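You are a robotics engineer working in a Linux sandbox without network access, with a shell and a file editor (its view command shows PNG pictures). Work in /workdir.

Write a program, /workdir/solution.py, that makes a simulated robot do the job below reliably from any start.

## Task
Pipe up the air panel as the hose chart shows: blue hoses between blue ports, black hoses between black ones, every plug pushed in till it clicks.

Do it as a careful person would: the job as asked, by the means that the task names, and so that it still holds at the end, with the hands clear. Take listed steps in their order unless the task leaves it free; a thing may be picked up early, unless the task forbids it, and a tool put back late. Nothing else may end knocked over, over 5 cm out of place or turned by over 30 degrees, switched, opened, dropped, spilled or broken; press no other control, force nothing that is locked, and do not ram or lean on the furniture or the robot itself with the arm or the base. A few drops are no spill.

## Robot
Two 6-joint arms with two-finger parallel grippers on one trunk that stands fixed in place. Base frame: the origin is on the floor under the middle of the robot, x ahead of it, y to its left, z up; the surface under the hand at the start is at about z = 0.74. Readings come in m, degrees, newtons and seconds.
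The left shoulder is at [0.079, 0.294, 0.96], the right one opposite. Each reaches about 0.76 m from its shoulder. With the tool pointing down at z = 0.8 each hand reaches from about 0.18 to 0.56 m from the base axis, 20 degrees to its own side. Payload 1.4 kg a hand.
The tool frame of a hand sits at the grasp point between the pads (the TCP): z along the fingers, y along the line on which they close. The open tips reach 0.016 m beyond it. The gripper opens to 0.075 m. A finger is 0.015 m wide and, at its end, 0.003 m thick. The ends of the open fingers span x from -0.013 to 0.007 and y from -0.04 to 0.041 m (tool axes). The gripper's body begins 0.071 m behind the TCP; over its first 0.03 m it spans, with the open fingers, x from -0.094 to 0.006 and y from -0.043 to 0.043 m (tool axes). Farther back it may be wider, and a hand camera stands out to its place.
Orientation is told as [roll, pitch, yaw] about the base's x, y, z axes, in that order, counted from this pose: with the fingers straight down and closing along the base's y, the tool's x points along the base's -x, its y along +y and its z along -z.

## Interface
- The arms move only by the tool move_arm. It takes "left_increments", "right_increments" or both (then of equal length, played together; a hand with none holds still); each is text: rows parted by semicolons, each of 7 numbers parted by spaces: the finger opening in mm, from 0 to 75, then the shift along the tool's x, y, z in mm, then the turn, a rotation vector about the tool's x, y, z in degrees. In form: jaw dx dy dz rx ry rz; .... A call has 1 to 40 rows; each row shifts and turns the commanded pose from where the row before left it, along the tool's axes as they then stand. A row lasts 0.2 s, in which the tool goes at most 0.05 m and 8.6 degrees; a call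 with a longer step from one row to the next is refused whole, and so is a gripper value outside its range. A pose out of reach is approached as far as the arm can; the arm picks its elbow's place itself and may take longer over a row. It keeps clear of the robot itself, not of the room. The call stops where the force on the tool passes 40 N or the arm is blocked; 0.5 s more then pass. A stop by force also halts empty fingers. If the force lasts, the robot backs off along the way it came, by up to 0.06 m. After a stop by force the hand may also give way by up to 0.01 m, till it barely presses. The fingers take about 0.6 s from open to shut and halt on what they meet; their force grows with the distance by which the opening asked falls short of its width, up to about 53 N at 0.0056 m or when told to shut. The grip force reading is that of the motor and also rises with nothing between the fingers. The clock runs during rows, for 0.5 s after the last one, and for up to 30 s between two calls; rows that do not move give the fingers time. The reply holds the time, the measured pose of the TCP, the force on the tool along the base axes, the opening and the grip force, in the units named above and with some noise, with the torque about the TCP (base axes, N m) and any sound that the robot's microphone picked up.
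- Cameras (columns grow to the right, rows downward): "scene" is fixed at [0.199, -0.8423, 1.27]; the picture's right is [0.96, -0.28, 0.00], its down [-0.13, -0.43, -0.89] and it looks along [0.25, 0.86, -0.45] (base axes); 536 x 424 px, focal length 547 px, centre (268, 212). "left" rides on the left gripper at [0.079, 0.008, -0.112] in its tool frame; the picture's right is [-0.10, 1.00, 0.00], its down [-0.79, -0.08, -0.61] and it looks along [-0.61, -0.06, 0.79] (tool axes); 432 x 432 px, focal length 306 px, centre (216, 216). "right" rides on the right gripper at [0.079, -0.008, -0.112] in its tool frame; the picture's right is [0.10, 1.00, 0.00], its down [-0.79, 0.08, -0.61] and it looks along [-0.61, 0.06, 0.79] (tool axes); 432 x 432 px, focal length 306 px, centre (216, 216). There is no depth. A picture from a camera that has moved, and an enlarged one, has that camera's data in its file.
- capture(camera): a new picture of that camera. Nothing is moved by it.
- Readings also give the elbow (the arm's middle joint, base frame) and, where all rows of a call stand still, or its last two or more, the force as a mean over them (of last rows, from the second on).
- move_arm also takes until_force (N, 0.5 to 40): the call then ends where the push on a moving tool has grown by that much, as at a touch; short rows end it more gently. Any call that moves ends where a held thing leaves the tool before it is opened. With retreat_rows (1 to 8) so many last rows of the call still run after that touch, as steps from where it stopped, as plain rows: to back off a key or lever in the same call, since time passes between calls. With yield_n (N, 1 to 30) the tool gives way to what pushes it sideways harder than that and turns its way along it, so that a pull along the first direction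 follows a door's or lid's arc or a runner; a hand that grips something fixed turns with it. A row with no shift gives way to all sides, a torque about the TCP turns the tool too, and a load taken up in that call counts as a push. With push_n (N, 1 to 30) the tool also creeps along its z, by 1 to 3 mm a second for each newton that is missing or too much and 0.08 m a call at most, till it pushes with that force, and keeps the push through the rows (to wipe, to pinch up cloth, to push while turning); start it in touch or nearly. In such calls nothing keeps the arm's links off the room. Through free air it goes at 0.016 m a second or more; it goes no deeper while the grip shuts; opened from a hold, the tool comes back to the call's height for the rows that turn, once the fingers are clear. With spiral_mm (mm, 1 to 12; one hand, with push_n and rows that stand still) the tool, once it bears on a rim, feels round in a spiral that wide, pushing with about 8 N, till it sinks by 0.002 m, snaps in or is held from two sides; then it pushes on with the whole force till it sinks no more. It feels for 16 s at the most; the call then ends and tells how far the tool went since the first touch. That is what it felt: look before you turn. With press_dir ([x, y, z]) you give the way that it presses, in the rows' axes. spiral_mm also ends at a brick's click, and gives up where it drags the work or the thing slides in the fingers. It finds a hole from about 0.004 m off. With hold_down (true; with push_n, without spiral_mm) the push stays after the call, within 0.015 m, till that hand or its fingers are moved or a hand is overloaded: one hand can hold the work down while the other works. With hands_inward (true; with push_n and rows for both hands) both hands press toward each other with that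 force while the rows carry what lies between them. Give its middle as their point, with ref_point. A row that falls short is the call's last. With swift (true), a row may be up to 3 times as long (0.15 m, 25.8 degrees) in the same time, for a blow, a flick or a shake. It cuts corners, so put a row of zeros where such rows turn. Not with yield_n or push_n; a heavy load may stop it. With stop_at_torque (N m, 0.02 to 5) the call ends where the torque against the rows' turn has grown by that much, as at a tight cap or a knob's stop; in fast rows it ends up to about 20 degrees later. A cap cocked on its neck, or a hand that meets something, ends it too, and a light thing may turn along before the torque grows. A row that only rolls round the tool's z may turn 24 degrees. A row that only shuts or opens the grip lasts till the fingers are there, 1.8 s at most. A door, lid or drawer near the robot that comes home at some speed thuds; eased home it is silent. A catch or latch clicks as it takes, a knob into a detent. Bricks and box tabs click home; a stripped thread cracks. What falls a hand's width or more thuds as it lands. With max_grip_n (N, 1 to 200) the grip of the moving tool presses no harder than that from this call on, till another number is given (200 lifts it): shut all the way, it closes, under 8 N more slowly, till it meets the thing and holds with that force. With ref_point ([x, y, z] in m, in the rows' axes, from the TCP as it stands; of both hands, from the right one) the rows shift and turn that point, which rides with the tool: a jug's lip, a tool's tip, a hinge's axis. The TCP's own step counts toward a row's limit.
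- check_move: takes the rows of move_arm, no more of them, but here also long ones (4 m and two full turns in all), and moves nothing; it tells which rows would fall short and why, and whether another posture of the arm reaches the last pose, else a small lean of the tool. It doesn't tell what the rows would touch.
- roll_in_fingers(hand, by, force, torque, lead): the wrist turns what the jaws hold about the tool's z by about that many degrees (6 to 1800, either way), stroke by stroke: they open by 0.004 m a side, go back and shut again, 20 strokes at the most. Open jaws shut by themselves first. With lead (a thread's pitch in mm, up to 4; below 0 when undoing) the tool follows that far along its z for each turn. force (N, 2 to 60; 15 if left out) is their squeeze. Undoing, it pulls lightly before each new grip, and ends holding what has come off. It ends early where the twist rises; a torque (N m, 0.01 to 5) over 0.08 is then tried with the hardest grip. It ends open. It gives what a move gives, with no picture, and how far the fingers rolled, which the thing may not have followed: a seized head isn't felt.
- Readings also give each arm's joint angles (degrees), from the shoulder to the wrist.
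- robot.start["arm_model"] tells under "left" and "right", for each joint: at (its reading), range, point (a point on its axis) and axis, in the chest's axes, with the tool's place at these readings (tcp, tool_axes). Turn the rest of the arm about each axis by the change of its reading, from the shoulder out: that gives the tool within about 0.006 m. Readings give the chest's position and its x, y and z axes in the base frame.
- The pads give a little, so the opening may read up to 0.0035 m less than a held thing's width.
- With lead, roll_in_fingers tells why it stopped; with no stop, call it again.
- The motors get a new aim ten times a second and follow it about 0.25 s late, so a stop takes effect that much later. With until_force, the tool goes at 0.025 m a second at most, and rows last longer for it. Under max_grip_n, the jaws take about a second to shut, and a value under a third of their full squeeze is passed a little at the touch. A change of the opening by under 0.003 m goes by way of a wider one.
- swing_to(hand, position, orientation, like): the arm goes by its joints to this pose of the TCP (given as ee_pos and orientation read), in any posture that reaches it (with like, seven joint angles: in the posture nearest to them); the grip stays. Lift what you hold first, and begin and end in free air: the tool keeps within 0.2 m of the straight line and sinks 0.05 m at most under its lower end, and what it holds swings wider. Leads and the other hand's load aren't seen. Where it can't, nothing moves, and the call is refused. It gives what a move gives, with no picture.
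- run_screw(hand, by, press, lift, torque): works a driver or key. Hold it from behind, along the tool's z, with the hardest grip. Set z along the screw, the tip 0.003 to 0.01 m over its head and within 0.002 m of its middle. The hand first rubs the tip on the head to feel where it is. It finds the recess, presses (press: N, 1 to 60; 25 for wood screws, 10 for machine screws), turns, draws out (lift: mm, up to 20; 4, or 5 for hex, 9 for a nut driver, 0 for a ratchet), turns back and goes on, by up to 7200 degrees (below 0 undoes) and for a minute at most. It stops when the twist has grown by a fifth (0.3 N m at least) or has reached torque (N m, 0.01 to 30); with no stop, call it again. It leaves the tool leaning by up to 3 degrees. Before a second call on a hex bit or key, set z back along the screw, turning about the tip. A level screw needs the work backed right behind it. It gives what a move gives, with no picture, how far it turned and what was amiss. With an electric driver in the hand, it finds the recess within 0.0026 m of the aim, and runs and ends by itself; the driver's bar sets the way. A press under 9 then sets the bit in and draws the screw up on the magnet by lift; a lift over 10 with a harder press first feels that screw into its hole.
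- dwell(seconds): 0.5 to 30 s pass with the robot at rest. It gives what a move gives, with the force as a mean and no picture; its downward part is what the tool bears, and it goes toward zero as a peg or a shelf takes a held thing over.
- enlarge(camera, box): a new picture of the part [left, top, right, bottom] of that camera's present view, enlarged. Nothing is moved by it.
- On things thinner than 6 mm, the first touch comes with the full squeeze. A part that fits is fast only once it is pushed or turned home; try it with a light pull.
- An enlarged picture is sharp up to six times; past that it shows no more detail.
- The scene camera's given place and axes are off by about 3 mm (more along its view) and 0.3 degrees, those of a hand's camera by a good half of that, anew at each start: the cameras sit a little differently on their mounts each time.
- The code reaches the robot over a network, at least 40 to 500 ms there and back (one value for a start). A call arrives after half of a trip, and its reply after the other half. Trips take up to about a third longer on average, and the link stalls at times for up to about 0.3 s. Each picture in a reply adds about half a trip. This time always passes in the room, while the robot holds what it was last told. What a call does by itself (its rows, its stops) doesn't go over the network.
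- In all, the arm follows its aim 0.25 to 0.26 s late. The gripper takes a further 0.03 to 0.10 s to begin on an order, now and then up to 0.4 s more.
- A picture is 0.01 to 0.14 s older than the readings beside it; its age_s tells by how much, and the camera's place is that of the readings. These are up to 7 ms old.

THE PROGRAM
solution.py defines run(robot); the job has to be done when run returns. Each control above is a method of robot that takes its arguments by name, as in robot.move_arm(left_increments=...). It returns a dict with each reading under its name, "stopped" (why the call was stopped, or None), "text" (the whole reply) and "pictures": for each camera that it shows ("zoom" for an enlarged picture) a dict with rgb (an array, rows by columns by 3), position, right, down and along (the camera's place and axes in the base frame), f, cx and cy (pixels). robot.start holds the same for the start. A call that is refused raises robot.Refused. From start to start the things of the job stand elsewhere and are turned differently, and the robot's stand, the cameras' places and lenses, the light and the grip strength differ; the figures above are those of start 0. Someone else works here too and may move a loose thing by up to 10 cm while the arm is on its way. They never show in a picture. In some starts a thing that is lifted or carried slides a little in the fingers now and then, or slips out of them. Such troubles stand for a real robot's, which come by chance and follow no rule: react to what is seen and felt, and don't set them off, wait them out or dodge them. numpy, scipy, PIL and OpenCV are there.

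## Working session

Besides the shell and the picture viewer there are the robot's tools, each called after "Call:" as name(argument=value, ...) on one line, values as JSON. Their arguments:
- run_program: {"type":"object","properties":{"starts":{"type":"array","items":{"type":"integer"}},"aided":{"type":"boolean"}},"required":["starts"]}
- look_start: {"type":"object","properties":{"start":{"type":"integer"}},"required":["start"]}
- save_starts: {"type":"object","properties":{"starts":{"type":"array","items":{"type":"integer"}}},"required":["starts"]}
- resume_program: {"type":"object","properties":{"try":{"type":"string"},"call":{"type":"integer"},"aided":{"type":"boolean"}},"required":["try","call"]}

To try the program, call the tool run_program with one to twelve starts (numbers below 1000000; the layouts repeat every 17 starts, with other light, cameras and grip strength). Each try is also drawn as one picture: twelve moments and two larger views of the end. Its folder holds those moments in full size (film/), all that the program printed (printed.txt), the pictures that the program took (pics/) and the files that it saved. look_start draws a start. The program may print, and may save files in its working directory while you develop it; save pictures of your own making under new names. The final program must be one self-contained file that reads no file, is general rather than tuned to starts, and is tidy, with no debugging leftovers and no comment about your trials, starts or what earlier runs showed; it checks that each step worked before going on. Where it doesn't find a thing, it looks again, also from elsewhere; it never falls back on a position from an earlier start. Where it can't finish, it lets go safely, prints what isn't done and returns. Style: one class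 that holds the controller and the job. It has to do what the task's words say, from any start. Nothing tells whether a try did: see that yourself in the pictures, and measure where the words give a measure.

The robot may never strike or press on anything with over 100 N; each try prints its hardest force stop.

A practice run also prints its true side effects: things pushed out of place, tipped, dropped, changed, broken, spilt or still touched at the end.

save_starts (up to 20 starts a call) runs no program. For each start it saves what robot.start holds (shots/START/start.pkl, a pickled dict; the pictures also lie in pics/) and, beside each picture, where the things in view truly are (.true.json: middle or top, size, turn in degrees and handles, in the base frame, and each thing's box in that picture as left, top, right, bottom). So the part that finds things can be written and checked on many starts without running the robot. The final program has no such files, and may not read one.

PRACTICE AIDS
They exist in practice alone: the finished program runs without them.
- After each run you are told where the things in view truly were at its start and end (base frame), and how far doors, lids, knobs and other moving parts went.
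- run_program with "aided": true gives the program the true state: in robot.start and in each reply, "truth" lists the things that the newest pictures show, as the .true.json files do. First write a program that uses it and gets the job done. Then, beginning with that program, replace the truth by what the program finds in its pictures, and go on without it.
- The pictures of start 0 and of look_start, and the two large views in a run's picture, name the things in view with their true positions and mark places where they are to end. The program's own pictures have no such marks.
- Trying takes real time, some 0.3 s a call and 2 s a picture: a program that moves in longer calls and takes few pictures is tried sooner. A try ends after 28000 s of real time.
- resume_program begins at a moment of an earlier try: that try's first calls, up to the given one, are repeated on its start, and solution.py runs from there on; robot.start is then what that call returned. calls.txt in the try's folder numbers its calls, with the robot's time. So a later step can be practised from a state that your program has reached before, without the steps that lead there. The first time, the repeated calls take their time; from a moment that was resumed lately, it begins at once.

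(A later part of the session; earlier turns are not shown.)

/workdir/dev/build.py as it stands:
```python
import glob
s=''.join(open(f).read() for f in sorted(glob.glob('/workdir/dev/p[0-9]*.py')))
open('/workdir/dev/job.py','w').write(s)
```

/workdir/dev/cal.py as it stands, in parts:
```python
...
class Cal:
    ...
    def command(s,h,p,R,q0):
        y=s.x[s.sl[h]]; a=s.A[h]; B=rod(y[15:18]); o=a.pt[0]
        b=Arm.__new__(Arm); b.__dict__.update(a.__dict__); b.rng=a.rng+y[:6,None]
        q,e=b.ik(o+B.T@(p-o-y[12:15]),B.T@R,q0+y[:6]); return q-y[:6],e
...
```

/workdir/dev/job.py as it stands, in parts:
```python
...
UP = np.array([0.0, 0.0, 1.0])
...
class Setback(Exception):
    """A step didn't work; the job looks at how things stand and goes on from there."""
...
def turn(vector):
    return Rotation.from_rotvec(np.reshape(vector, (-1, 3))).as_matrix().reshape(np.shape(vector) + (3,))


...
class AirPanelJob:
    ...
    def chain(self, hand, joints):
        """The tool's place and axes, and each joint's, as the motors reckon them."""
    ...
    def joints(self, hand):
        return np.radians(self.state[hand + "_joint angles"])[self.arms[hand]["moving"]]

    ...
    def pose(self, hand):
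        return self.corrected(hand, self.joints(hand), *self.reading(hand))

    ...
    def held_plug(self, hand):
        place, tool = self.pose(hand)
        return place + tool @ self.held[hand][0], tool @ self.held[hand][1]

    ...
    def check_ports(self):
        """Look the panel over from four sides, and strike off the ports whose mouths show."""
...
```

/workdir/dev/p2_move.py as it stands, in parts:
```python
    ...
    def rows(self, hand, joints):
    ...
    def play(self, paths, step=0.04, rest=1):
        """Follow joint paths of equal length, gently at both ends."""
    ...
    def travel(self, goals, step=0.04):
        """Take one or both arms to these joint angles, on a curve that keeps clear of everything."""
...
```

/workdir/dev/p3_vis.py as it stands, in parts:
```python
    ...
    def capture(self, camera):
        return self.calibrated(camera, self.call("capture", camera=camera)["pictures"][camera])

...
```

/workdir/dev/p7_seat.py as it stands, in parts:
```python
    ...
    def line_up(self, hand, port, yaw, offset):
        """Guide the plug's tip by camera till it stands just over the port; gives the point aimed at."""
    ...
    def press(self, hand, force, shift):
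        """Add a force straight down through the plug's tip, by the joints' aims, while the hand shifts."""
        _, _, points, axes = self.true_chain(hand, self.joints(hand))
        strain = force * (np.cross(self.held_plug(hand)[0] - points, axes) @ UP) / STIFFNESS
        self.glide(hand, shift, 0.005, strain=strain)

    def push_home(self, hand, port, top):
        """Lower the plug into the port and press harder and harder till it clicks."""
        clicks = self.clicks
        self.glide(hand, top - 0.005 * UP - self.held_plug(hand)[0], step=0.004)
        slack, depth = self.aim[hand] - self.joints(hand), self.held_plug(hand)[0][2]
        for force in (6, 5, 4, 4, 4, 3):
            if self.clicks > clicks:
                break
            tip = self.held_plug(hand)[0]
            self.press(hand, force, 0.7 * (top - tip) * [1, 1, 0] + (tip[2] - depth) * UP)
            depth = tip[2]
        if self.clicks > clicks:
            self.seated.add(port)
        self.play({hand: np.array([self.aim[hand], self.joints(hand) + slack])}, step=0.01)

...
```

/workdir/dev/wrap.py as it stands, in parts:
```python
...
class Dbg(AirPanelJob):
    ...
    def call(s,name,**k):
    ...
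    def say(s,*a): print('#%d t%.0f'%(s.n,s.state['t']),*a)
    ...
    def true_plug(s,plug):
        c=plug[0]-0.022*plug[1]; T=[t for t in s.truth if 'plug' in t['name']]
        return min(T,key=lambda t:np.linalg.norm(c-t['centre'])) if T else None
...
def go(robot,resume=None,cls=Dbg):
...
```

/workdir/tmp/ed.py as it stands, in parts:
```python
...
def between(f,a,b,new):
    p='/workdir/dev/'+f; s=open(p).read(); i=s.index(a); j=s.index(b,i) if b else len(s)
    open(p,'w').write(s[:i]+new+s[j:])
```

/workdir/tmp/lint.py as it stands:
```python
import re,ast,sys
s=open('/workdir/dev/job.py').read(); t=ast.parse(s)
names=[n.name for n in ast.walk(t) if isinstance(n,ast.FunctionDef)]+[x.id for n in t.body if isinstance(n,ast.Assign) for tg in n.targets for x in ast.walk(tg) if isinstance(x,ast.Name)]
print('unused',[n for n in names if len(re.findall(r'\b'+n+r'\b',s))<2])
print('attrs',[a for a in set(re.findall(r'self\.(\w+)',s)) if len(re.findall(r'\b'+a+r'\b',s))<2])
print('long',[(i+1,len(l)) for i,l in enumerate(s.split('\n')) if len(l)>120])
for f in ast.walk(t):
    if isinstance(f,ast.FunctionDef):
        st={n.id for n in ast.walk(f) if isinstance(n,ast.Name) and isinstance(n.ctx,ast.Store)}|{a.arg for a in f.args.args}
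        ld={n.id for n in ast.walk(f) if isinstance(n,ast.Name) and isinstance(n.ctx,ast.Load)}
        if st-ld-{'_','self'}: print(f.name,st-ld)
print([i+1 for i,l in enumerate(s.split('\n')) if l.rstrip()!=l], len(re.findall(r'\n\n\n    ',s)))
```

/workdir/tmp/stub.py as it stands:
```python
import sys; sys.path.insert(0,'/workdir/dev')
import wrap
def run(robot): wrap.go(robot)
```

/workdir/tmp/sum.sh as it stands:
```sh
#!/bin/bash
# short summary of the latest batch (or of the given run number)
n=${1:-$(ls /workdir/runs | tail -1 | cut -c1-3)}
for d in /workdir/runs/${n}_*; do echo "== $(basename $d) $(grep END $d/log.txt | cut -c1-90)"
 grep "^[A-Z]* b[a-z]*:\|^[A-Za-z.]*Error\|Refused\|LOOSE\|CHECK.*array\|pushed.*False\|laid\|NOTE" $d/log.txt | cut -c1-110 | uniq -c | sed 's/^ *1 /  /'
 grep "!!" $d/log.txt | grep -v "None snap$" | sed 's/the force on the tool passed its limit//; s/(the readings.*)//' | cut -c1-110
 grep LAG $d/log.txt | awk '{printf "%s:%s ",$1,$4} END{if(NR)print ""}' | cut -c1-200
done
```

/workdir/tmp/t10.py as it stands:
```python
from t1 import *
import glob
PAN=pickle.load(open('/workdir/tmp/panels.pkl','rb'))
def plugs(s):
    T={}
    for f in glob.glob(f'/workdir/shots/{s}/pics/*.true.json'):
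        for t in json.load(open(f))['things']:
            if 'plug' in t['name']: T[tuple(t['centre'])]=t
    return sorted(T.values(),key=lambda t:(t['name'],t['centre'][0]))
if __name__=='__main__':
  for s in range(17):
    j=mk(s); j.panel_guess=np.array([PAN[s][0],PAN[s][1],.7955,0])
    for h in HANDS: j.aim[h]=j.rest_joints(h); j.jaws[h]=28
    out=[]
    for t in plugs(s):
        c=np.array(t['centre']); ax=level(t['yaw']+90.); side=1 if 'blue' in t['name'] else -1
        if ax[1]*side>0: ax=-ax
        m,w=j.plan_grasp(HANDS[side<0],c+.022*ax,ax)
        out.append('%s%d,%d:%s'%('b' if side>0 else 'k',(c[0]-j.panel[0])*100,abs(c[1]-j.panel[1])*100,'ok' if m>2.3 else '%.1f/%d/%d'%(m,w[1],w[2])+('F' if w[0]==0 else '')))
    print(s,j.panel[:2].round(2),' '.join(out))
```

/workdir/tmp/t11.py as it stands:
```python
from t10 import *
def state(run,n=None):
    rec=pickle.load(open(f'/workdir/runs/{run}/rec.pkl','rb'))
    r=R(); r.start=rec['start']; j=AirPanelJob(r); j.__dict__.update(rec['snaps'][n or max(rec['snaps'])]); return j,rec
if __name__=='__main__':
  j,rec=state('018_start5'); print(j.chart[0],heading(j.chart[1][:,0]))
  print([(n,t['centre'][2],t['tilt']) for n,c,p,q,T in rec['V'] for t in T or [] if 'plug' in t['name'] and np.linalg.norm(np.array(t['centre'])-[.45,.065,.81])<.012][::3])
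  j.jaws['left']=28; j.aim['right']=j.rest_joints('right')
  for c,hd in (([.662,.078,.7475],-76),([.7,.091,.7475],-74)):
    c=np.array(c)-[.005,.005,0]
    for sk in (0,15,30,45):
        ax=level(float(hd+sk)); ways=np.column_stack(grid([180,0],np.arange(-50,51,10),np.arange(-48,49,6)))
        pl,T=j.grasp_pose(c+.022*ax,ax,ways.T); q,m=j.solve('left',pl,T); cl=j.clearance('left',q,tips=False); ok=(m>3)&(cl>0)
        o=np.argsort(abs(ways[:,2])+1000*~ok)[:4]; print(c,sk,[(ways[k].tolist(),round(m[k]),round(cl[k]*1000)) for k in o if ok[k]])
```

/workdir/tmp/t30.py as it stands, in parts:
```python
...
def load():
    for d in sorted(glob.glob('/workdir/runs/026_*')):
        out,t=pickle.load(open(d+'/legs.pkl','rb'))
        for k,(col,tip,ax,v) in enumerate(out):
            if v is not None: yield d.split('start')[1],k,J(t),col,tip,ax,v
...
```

```bash
cd /workdir && cat > tmp/e62.py <<'E'
import sys; sys.path.insert(0,'/workdir/tmp'); from ed import *
between('p2_move.py',"        for first in range(0, len(share), 40):","    def travel(",'''        for first in range(0, len(share), 40):
            self.send({hand: path[first:first + 40] for hand, path in paths.items()})

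    def send(self, aims):
        """Play one call's rows.  If it ends early, the command leads the arm as before, or after a stop not at all."""
        leads = {hand: self.aim[hand] - self.joints(hand) for hand in aims}
        try:
            reply = self.call("move_arm", **{hand + "_increments": self.rows(hand, aims[hand]) for hand in aims})
            trouble = "hand out of reach" in reply["text"] and "out of reach"
            if reply["stopped"]:
                trouble, leads = reply["stopped"], dict.fromkeys(aims, 0.0)
        except self.robot.Refused:
            trouble = "refused"
        if trouble:
            for hand, lead in leads.items():
                self.aim[hand] = self.joints(hand) + lead
                self.command[hand] = self.chain(hand, self.aim[hand])[:2]
            raise Setback("a move was " + trouble)

''')
between('p7_seat.py',"        for force in (6, 5","    def seat(",'''        try:
            for force in (6, 5, 4, 4, 4, 3):
                if self.clicks > clicks:
                    break
                tip = self.held_plug(hand)[0]
                self.press(hand, force, 0.7 * (top - tip) * [1, 1, 0] + (tip[2] - depth) * UP)
                depth = tip[2]
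        finally:
            if self.clicks > clicks:
                self.seated.add(port)
            self.play({hand: np.array([self.aim[hand], self.joints(hand) + slack])}, step=0.01)

''')
E
python3 tmp/e62.py && python3 dev/build.py && python3 tmp/lint.py; grep "STEP" runs/036_start1702/log.txt | head -3; cd tmp; python3 - <<'E'
from t11 import *
j,rec=state('036_start1702')
for n,c,p,q,T in rec['V'][::25]:
    if c!='scene':
        l=j.chain(c,q); print(((np.array(p['position'])-l[0])@l[1]*1000).round(1),end=' ')
E
cd ..; cat > solution.py <<'E'
import sys; sys.path.insert(0,'/workdir/dev')
import wrap
from wrap import *
class X(Dbg):
    def seat(s,hand,port,yaw):
        s.push_home(hand,port,s.line_up(hand,port,yaw,np.zeros(3)))
        def show(tag):
            s.capture(hand); t=s.true_plug(s.held_plug(hand)); s.say('PULL',tag,t['centre'],t['tilt'],s.state[hand+'_ft_force'],'z %.4f'%s.pose(hand)[0][2])
        show('seated')
        for k in range(16):
            s.press(hand,-2,0.0007*UP); show(k)
            if s.in_doubt: break
        raise RuntimeError('end')
    def prepare(s):
        s.tries=[0]*12; super().prepare()
def run(robot): wrap.go(robot,('036_start1702',NNN),X)
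E
sed -i "s/NNN/$(grep "STEP" runs/036_start1702/log.txt | sed -n 3p | cut -d' ' -f1 | tr -d '#')/" solution.py; tail -1 solution.py
```

```text
unused ['__init__']
attrs []
long []
[] 0
#28 t57 STEP (1, 9) held [] seated []
#51 t88 STEP (1, 9) held ['right'] seated []
#66 t122 STEP (1, 9) held ['left', 'right'] seated []
[  78.2    8.2 -113.2] [  78.7    7.9 -112.9] [  79.2   -7.1 -112.3] [  79.3   -7.5 -112.4] [  79.6    7.5 -113.2] def run(robot): wrap.go(robot,('036_start1702',66),X)
```

Call:
resume_program(try="036_start1702", call=66, aided=true)

```text
start 1702: the program ran to its end; ended at 170 s after 41 calls; force stops 0; side effects: black hose a is still touched; black hose b is still touched; picture: runs/037_start1702/film.png
truly, at the start (base frame, m): blue air hose middle [0.314, 0.281, 0.743]; blue hose plug middle [0.391, 0.202, 0.746], turned -147.0 degrees; black air hose middle [0.395, -0.355, 0.743]; black hose plug middle [0.378, -0.246, 0.746], turned 0.0 degrees; black hose plug middle [0.418, -0.247, 0.746], turned 2.0 degrees; blue air hose middle [0.508, 0.303, 0.743]; blue hose plug middle [0.468, 0.2, 0.746], turned 165.0 degrees; blue hose plug middle [0.507, 0.192, 0.746], turned 167.0 degrees; black air hose middle [0.508, -0.369, 0.743]; black hose plug middle [0.457, -0.271, 0.746], turned 19.0 degrees; black hose plug middle [0.495, -0.259, 0.746], turned 21.0 degrees; blue air hose middle [0.607, 0.313, 0.743]; blue hose plug middle [0.578, 0.206, 0.746], turned 170.0 degrees; blue hose plug middle [0.618, 0.203, 0.746], turned 173.0 degrees; black air hose middle [0.565, -0.331, 0.743]; black hose plug middle [0.532, -0.225, 0.746], turned 8.0 degrees
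truly, at the end (base frame, m): blue air hose middle [0.314, 0.281, 0.743]; black air hose middle [0.395, -0.355, 0.743]; black hose plug middle [0.378, -0.246, 0.746], turned 0.0 degrees; black hose plug middle [0.418, -0.247, 0.746], turned 2.0 degrees; blue air hose middle [0.508, 0.303, 0.743]; blue hose plug middle [0.468, 0.2, 0.746], turned 165.0 degrees; black air hose middle [0.509, -0.369, 0.743]; black hose plug middle [0.457, -0.271, 0.746], turned 18.0 degrees; black hose plug middle [0.495, -0.259, 0.747], turned -161.0 degrees; blue air hose middle [0.607, 0.313, 0.743]; blue hose plug middle [0.578, 0.206, 0.746], turned 170.0 degrees; blue hose plug middle [0.618, 0.203, 0.746], turned 173.0 degrees; black air hose middle [0.533, 0.056, 0.916]; black hose plug middle [0.574, -0.02, 0.872], turned 47.0 degrees; black hose plug middle [0.451, 0.03, 0.816], turned -6.0 degrees; hose chart middle [0.757, -0.072, 0.873], turned -99.0 degrees
```

```bash
cd /workdir && grep "PULL\|!!\|Error" runs/037*/log.txt | cut -c1-120
```

```text
#82 t148   !! move_arm None snap
#85 t151 PULL seated [0.45, 0.031, 0.807] 2 [0.1, 0.0, 4.1] z 0.8125
#87 t153 PULL 0 [0.45, 0.031, 0.807] 2 [-5.0, 4.0, 1.2] z 0.8132
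#89 t154 PULL 1 [0.45, 0.031, 0.807] 2 [-3.9, 3.7, -1.1] z 0.8137
#91 t156 PULL 2 [0.45, 0.031, 0.807] 2 [-0.1, 0.7, -2.6] z 0.8142
#93 t158 PULL 3 [0.45, 0.031, 0.807] 2 [-1.6, 2.5, -5.7] z 0.8149
#95 t159 PULL 4 [0.45, 0.031, 0.807] 2 [-2.5, 1.8, -7.4] z 0.8154
#97 t161 PULL 5 [0.45, 0.031, 0.807] 2 [0.5, 0.5, -8.1] z 0.8157
#99 t163 PULL 6 [0.45, 0.031, 0.807] 2 [4.0, -2.0, -14.5] z 0.8164
#101 t164 PULL 7 [0.45, 0.031, 0.808] 2 [1.9, -0.8, -16.2] z 0.8180
#103 t166 PULL 8 [0.45, 0.03, 0.809] 2 [-0.7, 1.0, -13.9] z 0.8192
#105 t168 PULL 9 [0.45, 0.03, 0.813] 2 [-3.7, 3.7, -9.9] z 0.8229
#106 t169   !! move_arm None pop
#107 t169 PULL 10 [0.451, 0.03, 0.816] 3 [-6.0, 4.3, -6.4] z 0.8261
    raise RuntimeError('end')
RuntimeError: end
```

```bash
cd /workdir/tmp && cat > t61.py <<'E'
from t11 import *
import sys,re,collections
C=collections.Counter(); E=collections.Counter()
for d in sorted(sum((glob.glob('/workdir/runs/%s_*'%a) for a in sys.argv[1:]),[])):
    run=d.split('/')[-1]; rec=pickle.load(open(d+'/rec.pkl','rb')); L=open(d+'/log.txt').read(); V=rec['V']
    P=rec['guess']+rec['errors'][:4]; ports=PORTS@turn(P[3]*UP).T+P[:3]
    for k,pt in enumerate(ports):
        s=[t['centre'][2] for n,c,p,q,T in V for t in T or [] if 'plug' in t['name'] and np.linalg.norm((np.array(t['centre'])-pt)[:2])<.016 and .8<t['centre'][2]<.812]
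        if s: C[s[0],s[-1]]+=1; E[k]+=s[-1]>.8075
print(sorted(C.items()),sorted(E.items()))
E
python3 t61.py 033 035 036
```

```text
[((0.807, 0.807), 189), ((0.807, 0.808), 11), ((0.807, 0.809), 1), ((0.808, 0.808), 33), ((0.808, 0.809), 1)] [(0, 1), (1, 6), (2, 3), (3, 3), (4, 8), (5, 3), (6, 2), (7, 2), (8, 3), (9, 10), (10, 4), (11, 1)]
```

```bash
cd /workdir && cat > tmp/e63.py <<'E'
import sys; sys.path.insert(0,'/workdir/tmp'); from ed import *
sub('p7_seat.py','''                if self.clicks > clicks:
                    break
                tip = self.held_plug(hand)[0]
                self.press(hand, force, 0.7 * (top - tip) * [1, 1, 0] + (tip[2] - depth) * UP)
                depth = tip[2]
''','''                tip, clicked = self.held_plug(hand)[0], self.clicks > clicks
                self.press(hand, 2 if clicked else force, 0.7 * (top - tip) * [1, 1, 0] + (tip[2] - depth) * UP)
                depth = tip[2]
                if clicked:
                    break
''','''press harder and harder till it clicks."""''','''press harder and harder till it clicks, then a little more."""''')
E
python3 tmp/e63.py && python3 dev/build.py && cp tmp/stub.py solution.py
```

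```text
(no output)
```

Call:
run_program(starts=[1712,1706,1705,3403,3406,3407,3408,3416], aided=true)

```text
start 1712: the program ran to its end; ended at 978 s after 597 calls; force stops 0; side effects: none; picture: runs/038_start1712/film.png
truly, at the start (base frame, m): blue air hose middle [0.432, 0.272, 0.743]; blue hose plug middle [0.368, 0.182, 0.746], turned 153.0 degrees; blue hose plug middle [0.405, 0.165, 0.746], turned 155.0 degrees; black air hose middle [0.353, -0.301, 0.744]; black hose plug middle [0.315, -0.198, 0.746], turned 11.0 degrees; black hose plug middle [0.354, -0.191, 0.746], turned -171.0 degrees; blue air hose middle [0.521, 0.294, 0.745]; blue hose plug middle [0.453, 0.209, 0.746], turned -26.0 degrees; blue hose plug middle [0.499, 0.181, 0.747], turned -41.0 degrees; black air hose middle [0.396, -0.373, 0.743]; black hose plug middle [0.363, -0.267, 0.746], turned 8.0 degrees; black hose plug middle [0.403, -0.262, 0.746], turned 11.0 degrees; blue air hose middle [0.528, 0.265, 0.743]; blue hose plug middle [0.551, 0.157, 0.746], turned 26.0 degrees; blue hose plug middle [0.588, 0.172, 0.746], turned 19.0 degrees; black air hose middle [0.597, -0.404, 0.743]
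truly, at the end (base frame, m): blue air hose middle [0.462, -0.139, 0.827]; blue hose plug middle [0.53, -0.175, 0.807], turned -151.0 degrees; blue hose plug middle [0.45, -0.053, 0.807], turned 178.0 degrees; black air hose middle [0.542, -0.092, 0.891]; black hose plug middle [0.575, -0.175, 0.807], turned 37.0 degrees; black hose plug middle [0.45, -0.087, 0.807], turned 23.0 degrees; blue air hose middle [0.533, -0.024, 0.89]; blue hose plug middle [0.45, 0.015, 0.807], turned 139.0 degrees; blue hose plug middle [0.53, -0.07, 0.807], turned 161.0 degrees; black air hose middle [0.535, -0.061, 0.889]; black hose plug middle [0.45, -0.155, 0.807], turned 9.0 degrees; black hose plug middle [0.575, 0.035, 0.807], turned -1.0 degrees; blue air hose middle [0.514, -0.053, 0.904]; blue hose plug middle [0.53, 0.035, 0.807], turned 141.0 degrees; blue hose plug middle [0.451, -0.121, 0.807], turned 135.0 degrees; black air hose middle [0.541, 0.018, 0.837]

start 1706: the program ran to its end; ended at 1216 s after 624 calls; force stops 1, the hardest at 40 N; side effects: none; picture: runs/038_start1706/film.png
truly, at the start (base frame, m): blue air hose middle [0.362, 0.3, 0.745]; blue hose plug middle [0.287, 0.219, 0.746], turned -32.0 degrees; blue hose plug middle [0.319, 0.198, 0.746], turned -33.0 degrees; black air hose middle [0.321, -0.376, 0.744]; black hose plug middle [0.23, -0.303, 0.746], turned 41.0 degrees; black hose plug middle [0.3, -0.264, 0.747], turned 13.0 degrees; blue air hose middle [0.372, 0.299, 0.745]; blue hose plug middle [0.386, 0.188, 0.747], turned -155.0 degrees; blue hose plug middle [0.417, 0.2, 0.746], turned -165.0 degrees; black air hose middle [0.329, -0.338, 0.744]; black hose plug middle [0.345, -0.226, 0.746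], turned 163.0 degrees; black hose plug middle [0.383, -0.243, 0.746], turned 161.0 degrees; blue air hose middle [0.505, 0.284, 0.743]; blue hose plug middle [0.475, 0.178, 0.746], turned 170.0 degrees; blue hose plug middle [0.514, 0.174, 0.746], turned 172.0 degrees; black air hose middle [0.559, -0.361, 0.743]
truly, at the end (base frame, m): blue air hose middle [0.434, -0.063, 0.892]; blue hose plug middle [0.35, -0.003, 0.807], turned 169.0 degrees; blue hose plug middle [0.431, -0.125, 0.807], turned 163.0 degrees; black air hose middle [0.437, -0.049, 0.892]; black hose plug middle [0.351, -0.037, 0.807], turned -53.0 degrees; black hose plug middle [0.476, -0.125, 0.807], turned 47.0 degrees; blue air hose middle [0.355, 0.028, 0.841]; blue hose plug middle [0.43, 0.085, 0.807], turned -38.0 degrees; blue hose plug middle [0.351, -0.07, 0.808], turned -17.0 degrees; black air hose middle [0.421, -0.001, 0.897]; black hose plug middle [0.351, -0.104, 0.808], turned 50.0 degrees; black hose plug middle [0.474, 0.085, 0.807], turned 22.0 degrees; blue air hose middle [0.43, 0.019, 0.893]; blue hose plug middle [0.35, 0.065, 0.807], turned 127.0 degrees; blue hose plug middle [0.43, -0.02, 0.807], turned 142.0 degrees; black air hose middle [0.443, 0.069, 0.842]

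start 1705: the program ran to its end; ended at 921 s after 569 calls; force stops 0; side effects: none; picture: runs/038_start1705/film.png
truly, at the start (base frame, m): blue air hose middle [0.312, 0.273, 0.743]; blue hose plug middle [0.32, 0.162, 0.746], turned -169.0 degrees; blue hose plug middle [0.359, 0.172, 0.746], turned -167.0 degrees; black air hose middle [0.326, -0.268, 0.743]; black hose plug middle [0.308, -0.158, 0.746], turned 0.0 degrees; black hose plug middle [0.348, -0.159, 0.746], turned 2.0 degrees; blue air hose middle [0.418, 0.308, 0.743]; blue hose plug middle [0.435, 0.198, 0.746], turned -166.0 degrees; blue hose plug middle [0.472, 0.211, 0.746], turned -163.0 degrees; black air hose middle [0.466, -0.344, 0.743]; black hose plug middle [0.475, -0.233, 0.746], turned -13.0 degrees; black hose plug middle [0.514, -0.244, 0.746], turned -11.0 degrees; blue air hose middle [0.646, 0.188, 0.743]; blue hose plug middle [0.662, 0.078, 0.746], turned -166.0 degrees; blue hose plug middle [0.7, 0.091, 0.746], turned -164.0 degrees; black air hose middle [0.601, -0.344, 0.743]
truly, at the end (base frame, m): blue air hose middle [0.541, 0.035, 0.877]; blue hose plug middle [0.45, 0.065, 0.807], turned 133.0 degrees; blue hose plug middle [0.53, -0.02, 0.807], turned 175.0 degrees; black air hose middle [0.496, -0.001, 0.89]; black hose plug middle [0.45, -0.105, 0.807], turned 36.0 degrees; black hose plug middle [0.575, 0.085, 0.807], turned -13.0 degrees; blue air hose middle [0.521, -0.04, 0.898]; blue hose plug middle [0.451, -0.003, 0.807], turned -173.0 degrees; blue hose plug middle [0.53, -0.125, 0.807], turned 178.0 degrees; black air hose middle [0.543, 0.066, 0.841]; black hose plug middle [0.575, -0.019, 0.808], turned 43.0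 degrees; black hose plug middle [0.45, 0.031, 0.808], turned -1.0 degrees; blue air hose middle [0.517, -0.012, 0.895]; blue hose plug middle [0.53, 0.085, 0.807], turned 90.0 degrees; blue hose plug middle [0.451, -0.071, 0.807], turned 158.0 degrees; black air hose middle [0.548, -0.039, 0.883]

start 3403: the program ran to its end; ended at 1137 s after 645 calls; force stops 0; side effects: none; picture: runs/038_start3403/film.png
truly, at the start (base frame, m): blue air hose middle [0.455, 0.21, 0.743]; blue hose plug middle [0.357, 0.156, 0.746], turned 131.0 degrees; blue hose plug middle [0.414, 0.098, 0.746], turned 149.0 degrees; black air hose middle [0.395, -0.479, 0.743]; black hose plug middle [0.388, -0.369, 0.746], turned -5.0 degrees; black hose plug middle [0.428, -0.373, 0.746], turned -3.0 degrees; blue air hose middle [0.507, 0.231, 0.746]; blue hose plug middle [0.486, 0.123, 0.746], turned 167.0 degrees; blue hose plug middle [0.511, 0.127, 0.747], turned -154.0 degrees; black air hose middle [0.477, -0.431, 0.743]; black hose plug middle [0.469, -0.321, 0.746], turned -4.0 degrees; black hose plug middle [0.509, -0.325, 0.746], turned -2.0 degrees; blue air hose middle [0.685, 0.146, 0.743]; blue hose plug middle [0.662, 0.038, 0.746], turned 174.0 degrees; blue hose plug middle [0.702, 0.037, 0.746], turned 176.0 degrees; black air hose middle [0.668, -0.453, 0.743]
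truly, at the end (base frame, m): blue air hose middle [0.529, -0.072, 0.894]; blue hose plug middle [0.45, -0.035, 0.807], turned 128.0 degrees; blue hose plug middle [0.53, -0.12, 0.807], turned 154.0 degrees; black air hose middle [0.54, -0.146, 0.893]; black hose plug middle [0.575, -0.225, 0.807], turned 53.0 degrees; black hose plug middle [0.45, -0.137, 0.807], turned 24.0 degrees; blue air hose middle [0.514, -0.16, 0.904]; blue hose plug middle [0.45, -0.103, 0.807], turned -170.0 degrees; blue hose plug middle [0.53, -0.225, 0.807], turned 166.0 degrees; black air hose middle [0.544, -0.032, 0.839]; black hose plug middle [0.575, -0.119, 0.807], turned 42.0 degrees; black hose plug middle [0.45, -0.068, 0.807], turned 0.0 degrees; blue air hose middle [0.509, -0.1, 0.905]; blue hose plug middle [0.53, -0.015, 0.807], turned 122.0 degrees; blue hose plug middle [0.45, -0.171, 0.807], turned 167.0 degrees; black air hose middle [0.52, -0.1, 0.897]

start 3406: the program ran to its end; ended at 946 s after 551 calls; force stops 0; side effects: none; picture: runs/038_start3406/film.png
truly, at the start (base frame, m): blue air hose middle [0.363, 0.3, 0.745]; blue hose plug middle [0.287, 0.219, 0.746], turned -32.0 degrees; blue hose plug middle [0.319, 0.198, 0.746], turned -33.0 degrees; black air hose middle [0.321, -0.376, 0.744]; black hose plug middle [0.23, -0.303, 0.746], turned 41.0 degrees; black hose plug middle [0.3, -0.264, 0.747], turned 12.0 degrees; blue air hose middle [0.373, 0.299, 0.745]; blue hose plug middle [0.386, 0.188, 0.747], turned -155.0 degrees; blue hose plug middle [0.417, 0.2, 0.746], turned -165.0 degrees; black air hose middle [0.329, -0.338, 0.744]; black hose plug middle [0.345, -0.226, 0.746], turned 163.0 degrees;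 black hose plug middle [0.383, -0.243, 0.746], turned 161.0 degrees; blue air hose middle [0.505, 0.284, 0.743]; blue hose plug middle [0.475, 0.178, 0.746], turned 170.0 degrees; blue hose plug middle [0.514, 0.174, 0.746], turned 172.0 degrees; black air hose middle [0.559, -0.361, 0.743]
truly, at the end (base frame, m): blue air hose middle [0.429, -0.064, 0.895]; blue hose plug middle [0.35, -0.003, 0.807], turned 169.0 degrees; blue hose plug middle [0.43, -0.125, 0.807], turned 162.0 degrees; black air hose middle [0.428, -0.048, 0.893]; black hose plug middle [0.35, -0.037, 0.808], turned -49.0 degrees; black hose plug middle [0.475, -0.125, 0.807], turned 48.0 degrees; blue air hose middle [0.422, -0.009, 0.896]; blue hose plug middle [0.351, -0.07, 0.808], turned -8.0 degrees; blue hose plug middle [0.43, 0.085, 0.807], turned -52.0 degrees; black air hose middle [0.409, -0.008, 0.895]; black hose plug middle [0.475, 0.085, 0.807], turned -157.0 degrees; black hose plug middle [0.35, -0.105, 0.807], turned -129.0 degrees; blue air hose middle [0.436, 0.017, 0.886]; blue hose plug middle [0.35, 0.065, 0.807], turned 129.0 degrees; blue hose plug middle [0.43, -0.02, 0.807], turned 145.0 degrees; black air hose middle [0.442, 0.069, 0.847]

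start 3407: the program ran to its end; ended at 956 s after 517 calls; force stops 0; side effects: none; picture: runs/038_start3407/film.png
truly, at the start (base frame, m): blue air hose middle [0.288, 0.288, 0.744]; blue hose plug middle [0.33, 0.186, 0.746], turned -147.0 degrees; blue hose plug middle [0.363, 0.207, 0.746], turned -147.0 degrees; black air hose middle [0.34, -0.331, 0.743]; black hose plug middle [0.276, -0.241, 0.746], turned 28.0 degrees; black hose plug middle [0.312, -0.224, 0.746], turned -161.0 degrees; blue air hose middle [0.341, 0.24, 0.743]; blue hose plug middle [0.384, 0.138, 0.746], turned -152.0 degrees; blue hose plug middle [0.417, 0.16, 0.746], turned -150.0 degrees; black air hose middle [0.423, -0.378, 0.743]; black hose plug middle [0.42, -0.266, 0.746], turned 161.0 degrees; black hose plug middle [0.46, -0.274, 0.746], turned -9.0 degrees; blue air hose middle [0.532, 0.267, 0.743]; blue hose plug middle [0.497, 0.162, 0.746], turned 167.0 degrees; blue hose plug middle [0.537, 0.157, 0.746], turned 170.0 degrees; black air hose middle [0.604, -0.401, 0.743]
truly, at the end (base frame, m): blue air hose middle [0.472, -0.103, 0.901]; blue hose plug middle [0.4, -0.053, 0.807], turned 168.0 degrees; blue hose plug middle [0.48, -0.175, 0.807], turned -179.0 degrees; black air hose middle [0.495, -0.098, 0.892]; black hose plug middle [0.525, -0.175, 0.807], turned 41.0 degrees; black hose plug middle [0.4, -0.087, 0.807], turned 28.0 degrees; blue air hose middle [0.446, -0.048, 0.908]; blue hose plug middle [0.481, 0.035, 0.807], turned 145.0 degrees; blue hose plug middle [0.401, -0.121, 0.807], turned 115.0 degrees; black air hose middle [0.491, 0.019, 0.849]; black hose plug middle [0.525, -0.069, 0.807], turned 44.0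 degrees; black hose plug middle [0.4, -0.019, 0.807], turned 45.0 degrees; blue air hose middle [0.471, -0.022, 0.899]; blue hose plug middle [0.4, 0.015, 0.807], turned 132.0 degrees; blue hose plug middle [0.48, -0.07, 0.807], turned 146.0 degrees; black air hose middle [0.477, -0.053, 0.896]

start 3408: the program ran to its end; ended at 930 s after 512 calls; force stops 0; side effects: none; picture: runs/038_start3408/film.png
truly, at the start (base frame, m): blue air hose middle [0.317, 0.278, 0.743]; blue hose plug middle [0.351, 0.172, 0.746], turned -152.0 degrees; blue hose plug middle [0.386, 0.191, 0.746], turned -153.0 degrees; black air hose middle [0.325, -0.399, 0.743]; black hose plug middle [0.33, -0.288, 0.746], turned -11.0 degrees; black hose plug middle [0.369, -0.297, 0.746], turned -9.0 degrees; blue air hose middle [0.44, 0.283, 0.743]; blue hose plug middle [0.431, 0.173, 0.746], turned 12.0 degrees; blue hose plug middle [0.471, 0.176, 0.746], turned -175.0 degrees; black air hose middle [0.435, -0.398, 0.743]; black hose plug middle [0.431, -0.287, 0.746], turned -7.0 degrees; black hose plug middle [0.471, -0.293, 0.746], turned -5.0 degrees; blue air hose middle [0.516, 0.247, 0.743]; blue hose plug middle [0.557, 0.144, 0.746], turned -149.0 degrees; blue hose plug middle [0.591, 0.166, 0.746], turned -148.0 degrees; black air hose middle [0.552, -0.384, 0.743]
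truly, at the end (base frame, m): blue air hose middle [0.525, -0.095, 0.897]; blue hose plug middle [0.45, -0.053, 0.807], turned 160.0 degrees; blue hose plug middle [0.53, -0.175, 0.807], turned -149.0 degrees; black air hose middle [0.547, 0.013, 0.84]; black hose plug middle [0.575, -0.07, 0.807], turned 50.0 degrees; black hose plug middle [0.45, -0.019, 0.807], turned 2.0 degrees; blue air hose middle [0.532, -0.024, 0.89]; blue hose plug middle [0.45, 0.015, 0.807], turned 135.0 degrees; blue hose plug middle [0.53, -0.07, 0.808], turned 146.0 degrees; black air hose middle [0.545, -0.1, 0.894]; black hose plug middle [0.575, -0.175, 0.807], turned 49.0 degrees; black hose plug middle [0.45, -0.087, 0.807], turned 29.0 degrees; blue air hose middle [0.512, -0.054, 0.905]; blue hose plug middle [0.531, 0.035, 0.808], turned 133.0 degrees; blue hose plug middle [0.451, -0.121, 0.807], turned 142.0 degrees; black air hose middle [0.529, -0.054, 0.894]

start 3416: the program ran to its end; ended at 2738 s after 1456 calls; force stops 3, the hardest at 47 N; side effects: none; picture: runs/038_start3416/film.png
truly, at the start (base frame, m): blue air hose middle [0.223, 0.271, 0.743]; blue hose plug middle [0.252, 0.164, 0.746], turned -159.0 degrees; blue hose plug middle [0.288, 0.181, 0.746], turned -157.0 degrees; black air hose middle [0.29, -0.417, 0.743]; black hose plug middle [0.271, -0.308, 0.746], turned 1.0 degrees; black hose plug middle [0.311, -0.308, 0.746], turned 3.0 degrees; blue air hose middle [0.343, 0.266, 0.743]; blue hose plug middle [0.369, 0.158, 0.746], turned -161.0 degrees; blue hose plug middle [0.406, 0.174, 0.746], turned -158.0 degrees; black air hose middle [0.361, -0.419, 0.743]; black hose plug middle [0.347, -0.309,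 0.746], turned 5.0 degrees; black hose plug middle [0.387, -0.312, 0.746], turned -3.0 degrees; blue air hose middle [0.482, 0.258, 0.743]; blue hose plug middle [0.482, 0.147, 0.746], turned -174.0 degrees; blue hose plug middle [0.522, 0.154, 0.746], turned -172.0 degrees; black air hose middle [0.432, -0.396, 0.743]
truly, at the end (base frame, m): blue air hose middle [0.434, -0.074, 0.884]; blue hose plug middle [0.43, 0.035, 0.807], turned 87.0 degrees; blue hose plug middle [0.351, -0.121, 0.808], turned 136.0 degrees; black air hose middle [0.398, -0.047, 0.878]; black hose plug middle [0.35, -0.155, 0.807], turned 47.0 degrees; black hose plug middle [0.474, 0.035, 0.808], turned 30.0 degrees; blue air hose middle [0.423, -0.093, 0.898]; blue hose plug middle [0.35, -0.053, 0.807], turned 161.0 degrees; blue hose plug middle [0.43, -0.175, 0.807], turned -179.0 degrees; black air hose middle [0.436, 0.017, 0.837]; black hose plug middle [0.475, -0.07, 0.808], turned 54.0 degrees; black hose plug middle [0.35, -0.019, 0.807], turned 59.0 degrees; blue air hose middle [0.351, 0.04, 0.813]; blue hose plug middle [0.374, 0.143, 0.749], turned 38.0 degrees; blue hose plug middle [0.43, -0.07, 0.807], turned 139.0 degrees; black air hose middle [0.44, -0.093, 0.892]
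```

```bash
cd /workdir; tmp/sum.sh 038 | head -100
```

```text
== 038_start1705 #569 t921 END seated [0, 1, 2, 3, 4, 5, 6, 7, 8, 9, 10, 11]
  #426 t675  pushed right False calls 8 gap [0.9 0.6 7.8] 
  STOPPER black: the plug doesn't click into VALVE 3 black
  #467 t743  NOTE lay_out 118
  #485 t782  NOTE done True [0.614 0.265 0.743]
== 038_start1706 #624 t1216 END seated [0, 1, 2, 3, 4, 5, 6, 7, 8, 9, 10, 11]
  #400 t761  NOTE lay_out 223
  #414 t801  NOTE done True [ 0.497 -0.285  0.743]
  STOPPER black: a move was stopped in row 4 (right hand): the force on the tool passed its limit at 40 N (the r
  #510 t986  NOTE lay_out 88
  #522 t1021  NOTE done True [0.21  0.225 0.743]
#489 t943   !! move_arm stopped in row 4 (right hand):  at 40 N ; the commanded pose is now the measured one N
== 038_start1712 #597 t978 END seated [0, 1, 2, 3, 4, 5, 6, 7, 8, 9, 10, 11]
  #444 t737  pushed right False calls 8 gap [ 0.6 -0.9  7.1] 
  STOPPER black: the plug doesn't click into VALVE 3 black
  #475 t776  pushed right False calls 8 gap [-0.7  0.1  6.9] 
  STOPPER black: the plug doesn't click into VALVE 3 black
== 038_start3403 #645 t1137 END seated [0, 1, 2, 3, 4, 5, 6, 7, 8, 9, 10, 11]
  #298 t488  NOTE lay_out 165
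  #313 t527  NOTE done True [0.529 0.235 0.742]
  #413 t688  NOTE lay_out 102
  STOPPER black: the right hand caught no hose
  #443 t746  NOTE lay_out 120
  #453 t774  NOTE done True [ 0.636 -0.443  0.742]
  #550 t960  NOTE lay_out 134
  #564 t995  NOTE done True [0.68  0.229 0.742]
== 038_start3406 #551 t946 END seated [0, 1, 2, 3, 4, 5, 6, 7, 8, 9, 10, 11]
  #449 t761  NOTE lay_out 101
  #461 t791  NOTE done True [0.203 0.215 0.743]
== 038_start3407 #517 t956 END seated [0, 1, 2, 3, 4, 5, 6, 7, 8, 9, 10, 11]
== 038_start3408 #512 t930 END seated [0, 1, 2, 3, 4, 5, 6, 7, 8, 9, 10, 11]
== 038_start3416 #1456 t2738 END seated [1, 2, 3, 4, 5, 6, 7, 8, 9, 10, 11]
  FEED blue: a move was stopped in row 4 (left hand): the force on the tool passed its limit at 42 N (the readin
  #209 t366  CHECK from 199 struck {0} mouths [(201, array([0.347, 0.014, 0.795])), (203, array([0.347, 0.014, 0
  FEED blue: no loose blue plug is to be seen within reach
  FEED blue: the plug isn't where it was
  EJECT blue: a move was stopped in row 4 (right hand): the force on the tool passed its limit at 44 N (the read
  #569 t1039  NOTE lay_out 0
  #569 t1039  NOTE done False [0.341 0.19  0.746]
  STOPPER blue: a move was stopped in row 3 (left hand): the force on the tool passed its limit at 47 N (the rea
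  #600 t1096  NOTE lay_out 0
  #600 t1096  NOTE done False [0.366 0.104 0.746]
  STOPPER blue: the plug isn't where it was
  #626 t1150  NOTE lay_out 0
  #626 t1150  NOTE done False [0.404 0.077 0.746]
  STOPPER blue: the plug isn't where it was
  #648 t1196  NOTE lay_out 0
  #648 t1196  NOTE done False [0.409 0.085 0.746]
  #669 t1233  laid [0.359 0.17  0.806]
  #767 t1407  CHECK from 757 struck {0} mouths [(759, array([0.347, 0.014, 0.795])), (761, array([0.347, 0.014, 
      4 FEED blue: a pose is out of reach
  #805 t1488  laid [0.361 0.147 0.811]
  #850 t1584  laid [0.361 0.147 0.803]
  #895 t1670  laid [0.363 0.147 0.803]
  #938 t1752  laid [0.365 0.146 0.804]
  #983 t1836  laid [0.362 0.143 0.806]
  #1026 t1917  laid [0.362 0.144 0.804]
  #1067 t1996  laid [0.361 0.147 0.804]
  #1110 t2078  laid [0.36  0.146 0.803]
  #1153 t2160  laid [0.364 0.143 0.804]
  #1197 t2242  laid [0.361 0.148 0.805]
  #1240 t2325  laid [0.361 0.146 0.802]
  #1280 t2403  laid [0.36  0.148 0.807]
  #1323 t2485  laid [0.36  0.146 0.804]
  #1366 t2566  laid [0.358 0.144 0.806]
  #1409 t2649  laid [0.36  0.145 0.804]
  #1455 t2733  laid [0.361 0.149 0.804]
#162 t284   !! move_arm stopped in row 4 (left hand):  at 42 N ; the commanded pose is now the measured one No
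#167 t298   !! move_arm None pop
#459 t839   !! move_arm stopped in row 4 (right hand):  at 44 N ; the commanded pose is now the measured one N
#577 t1052   !! move_arm stopped in row 3 (left hand):  at 47 N ; the commanded pose is now the measured one N
#699 t1283   !! move_arm None pop
#577:46 
```

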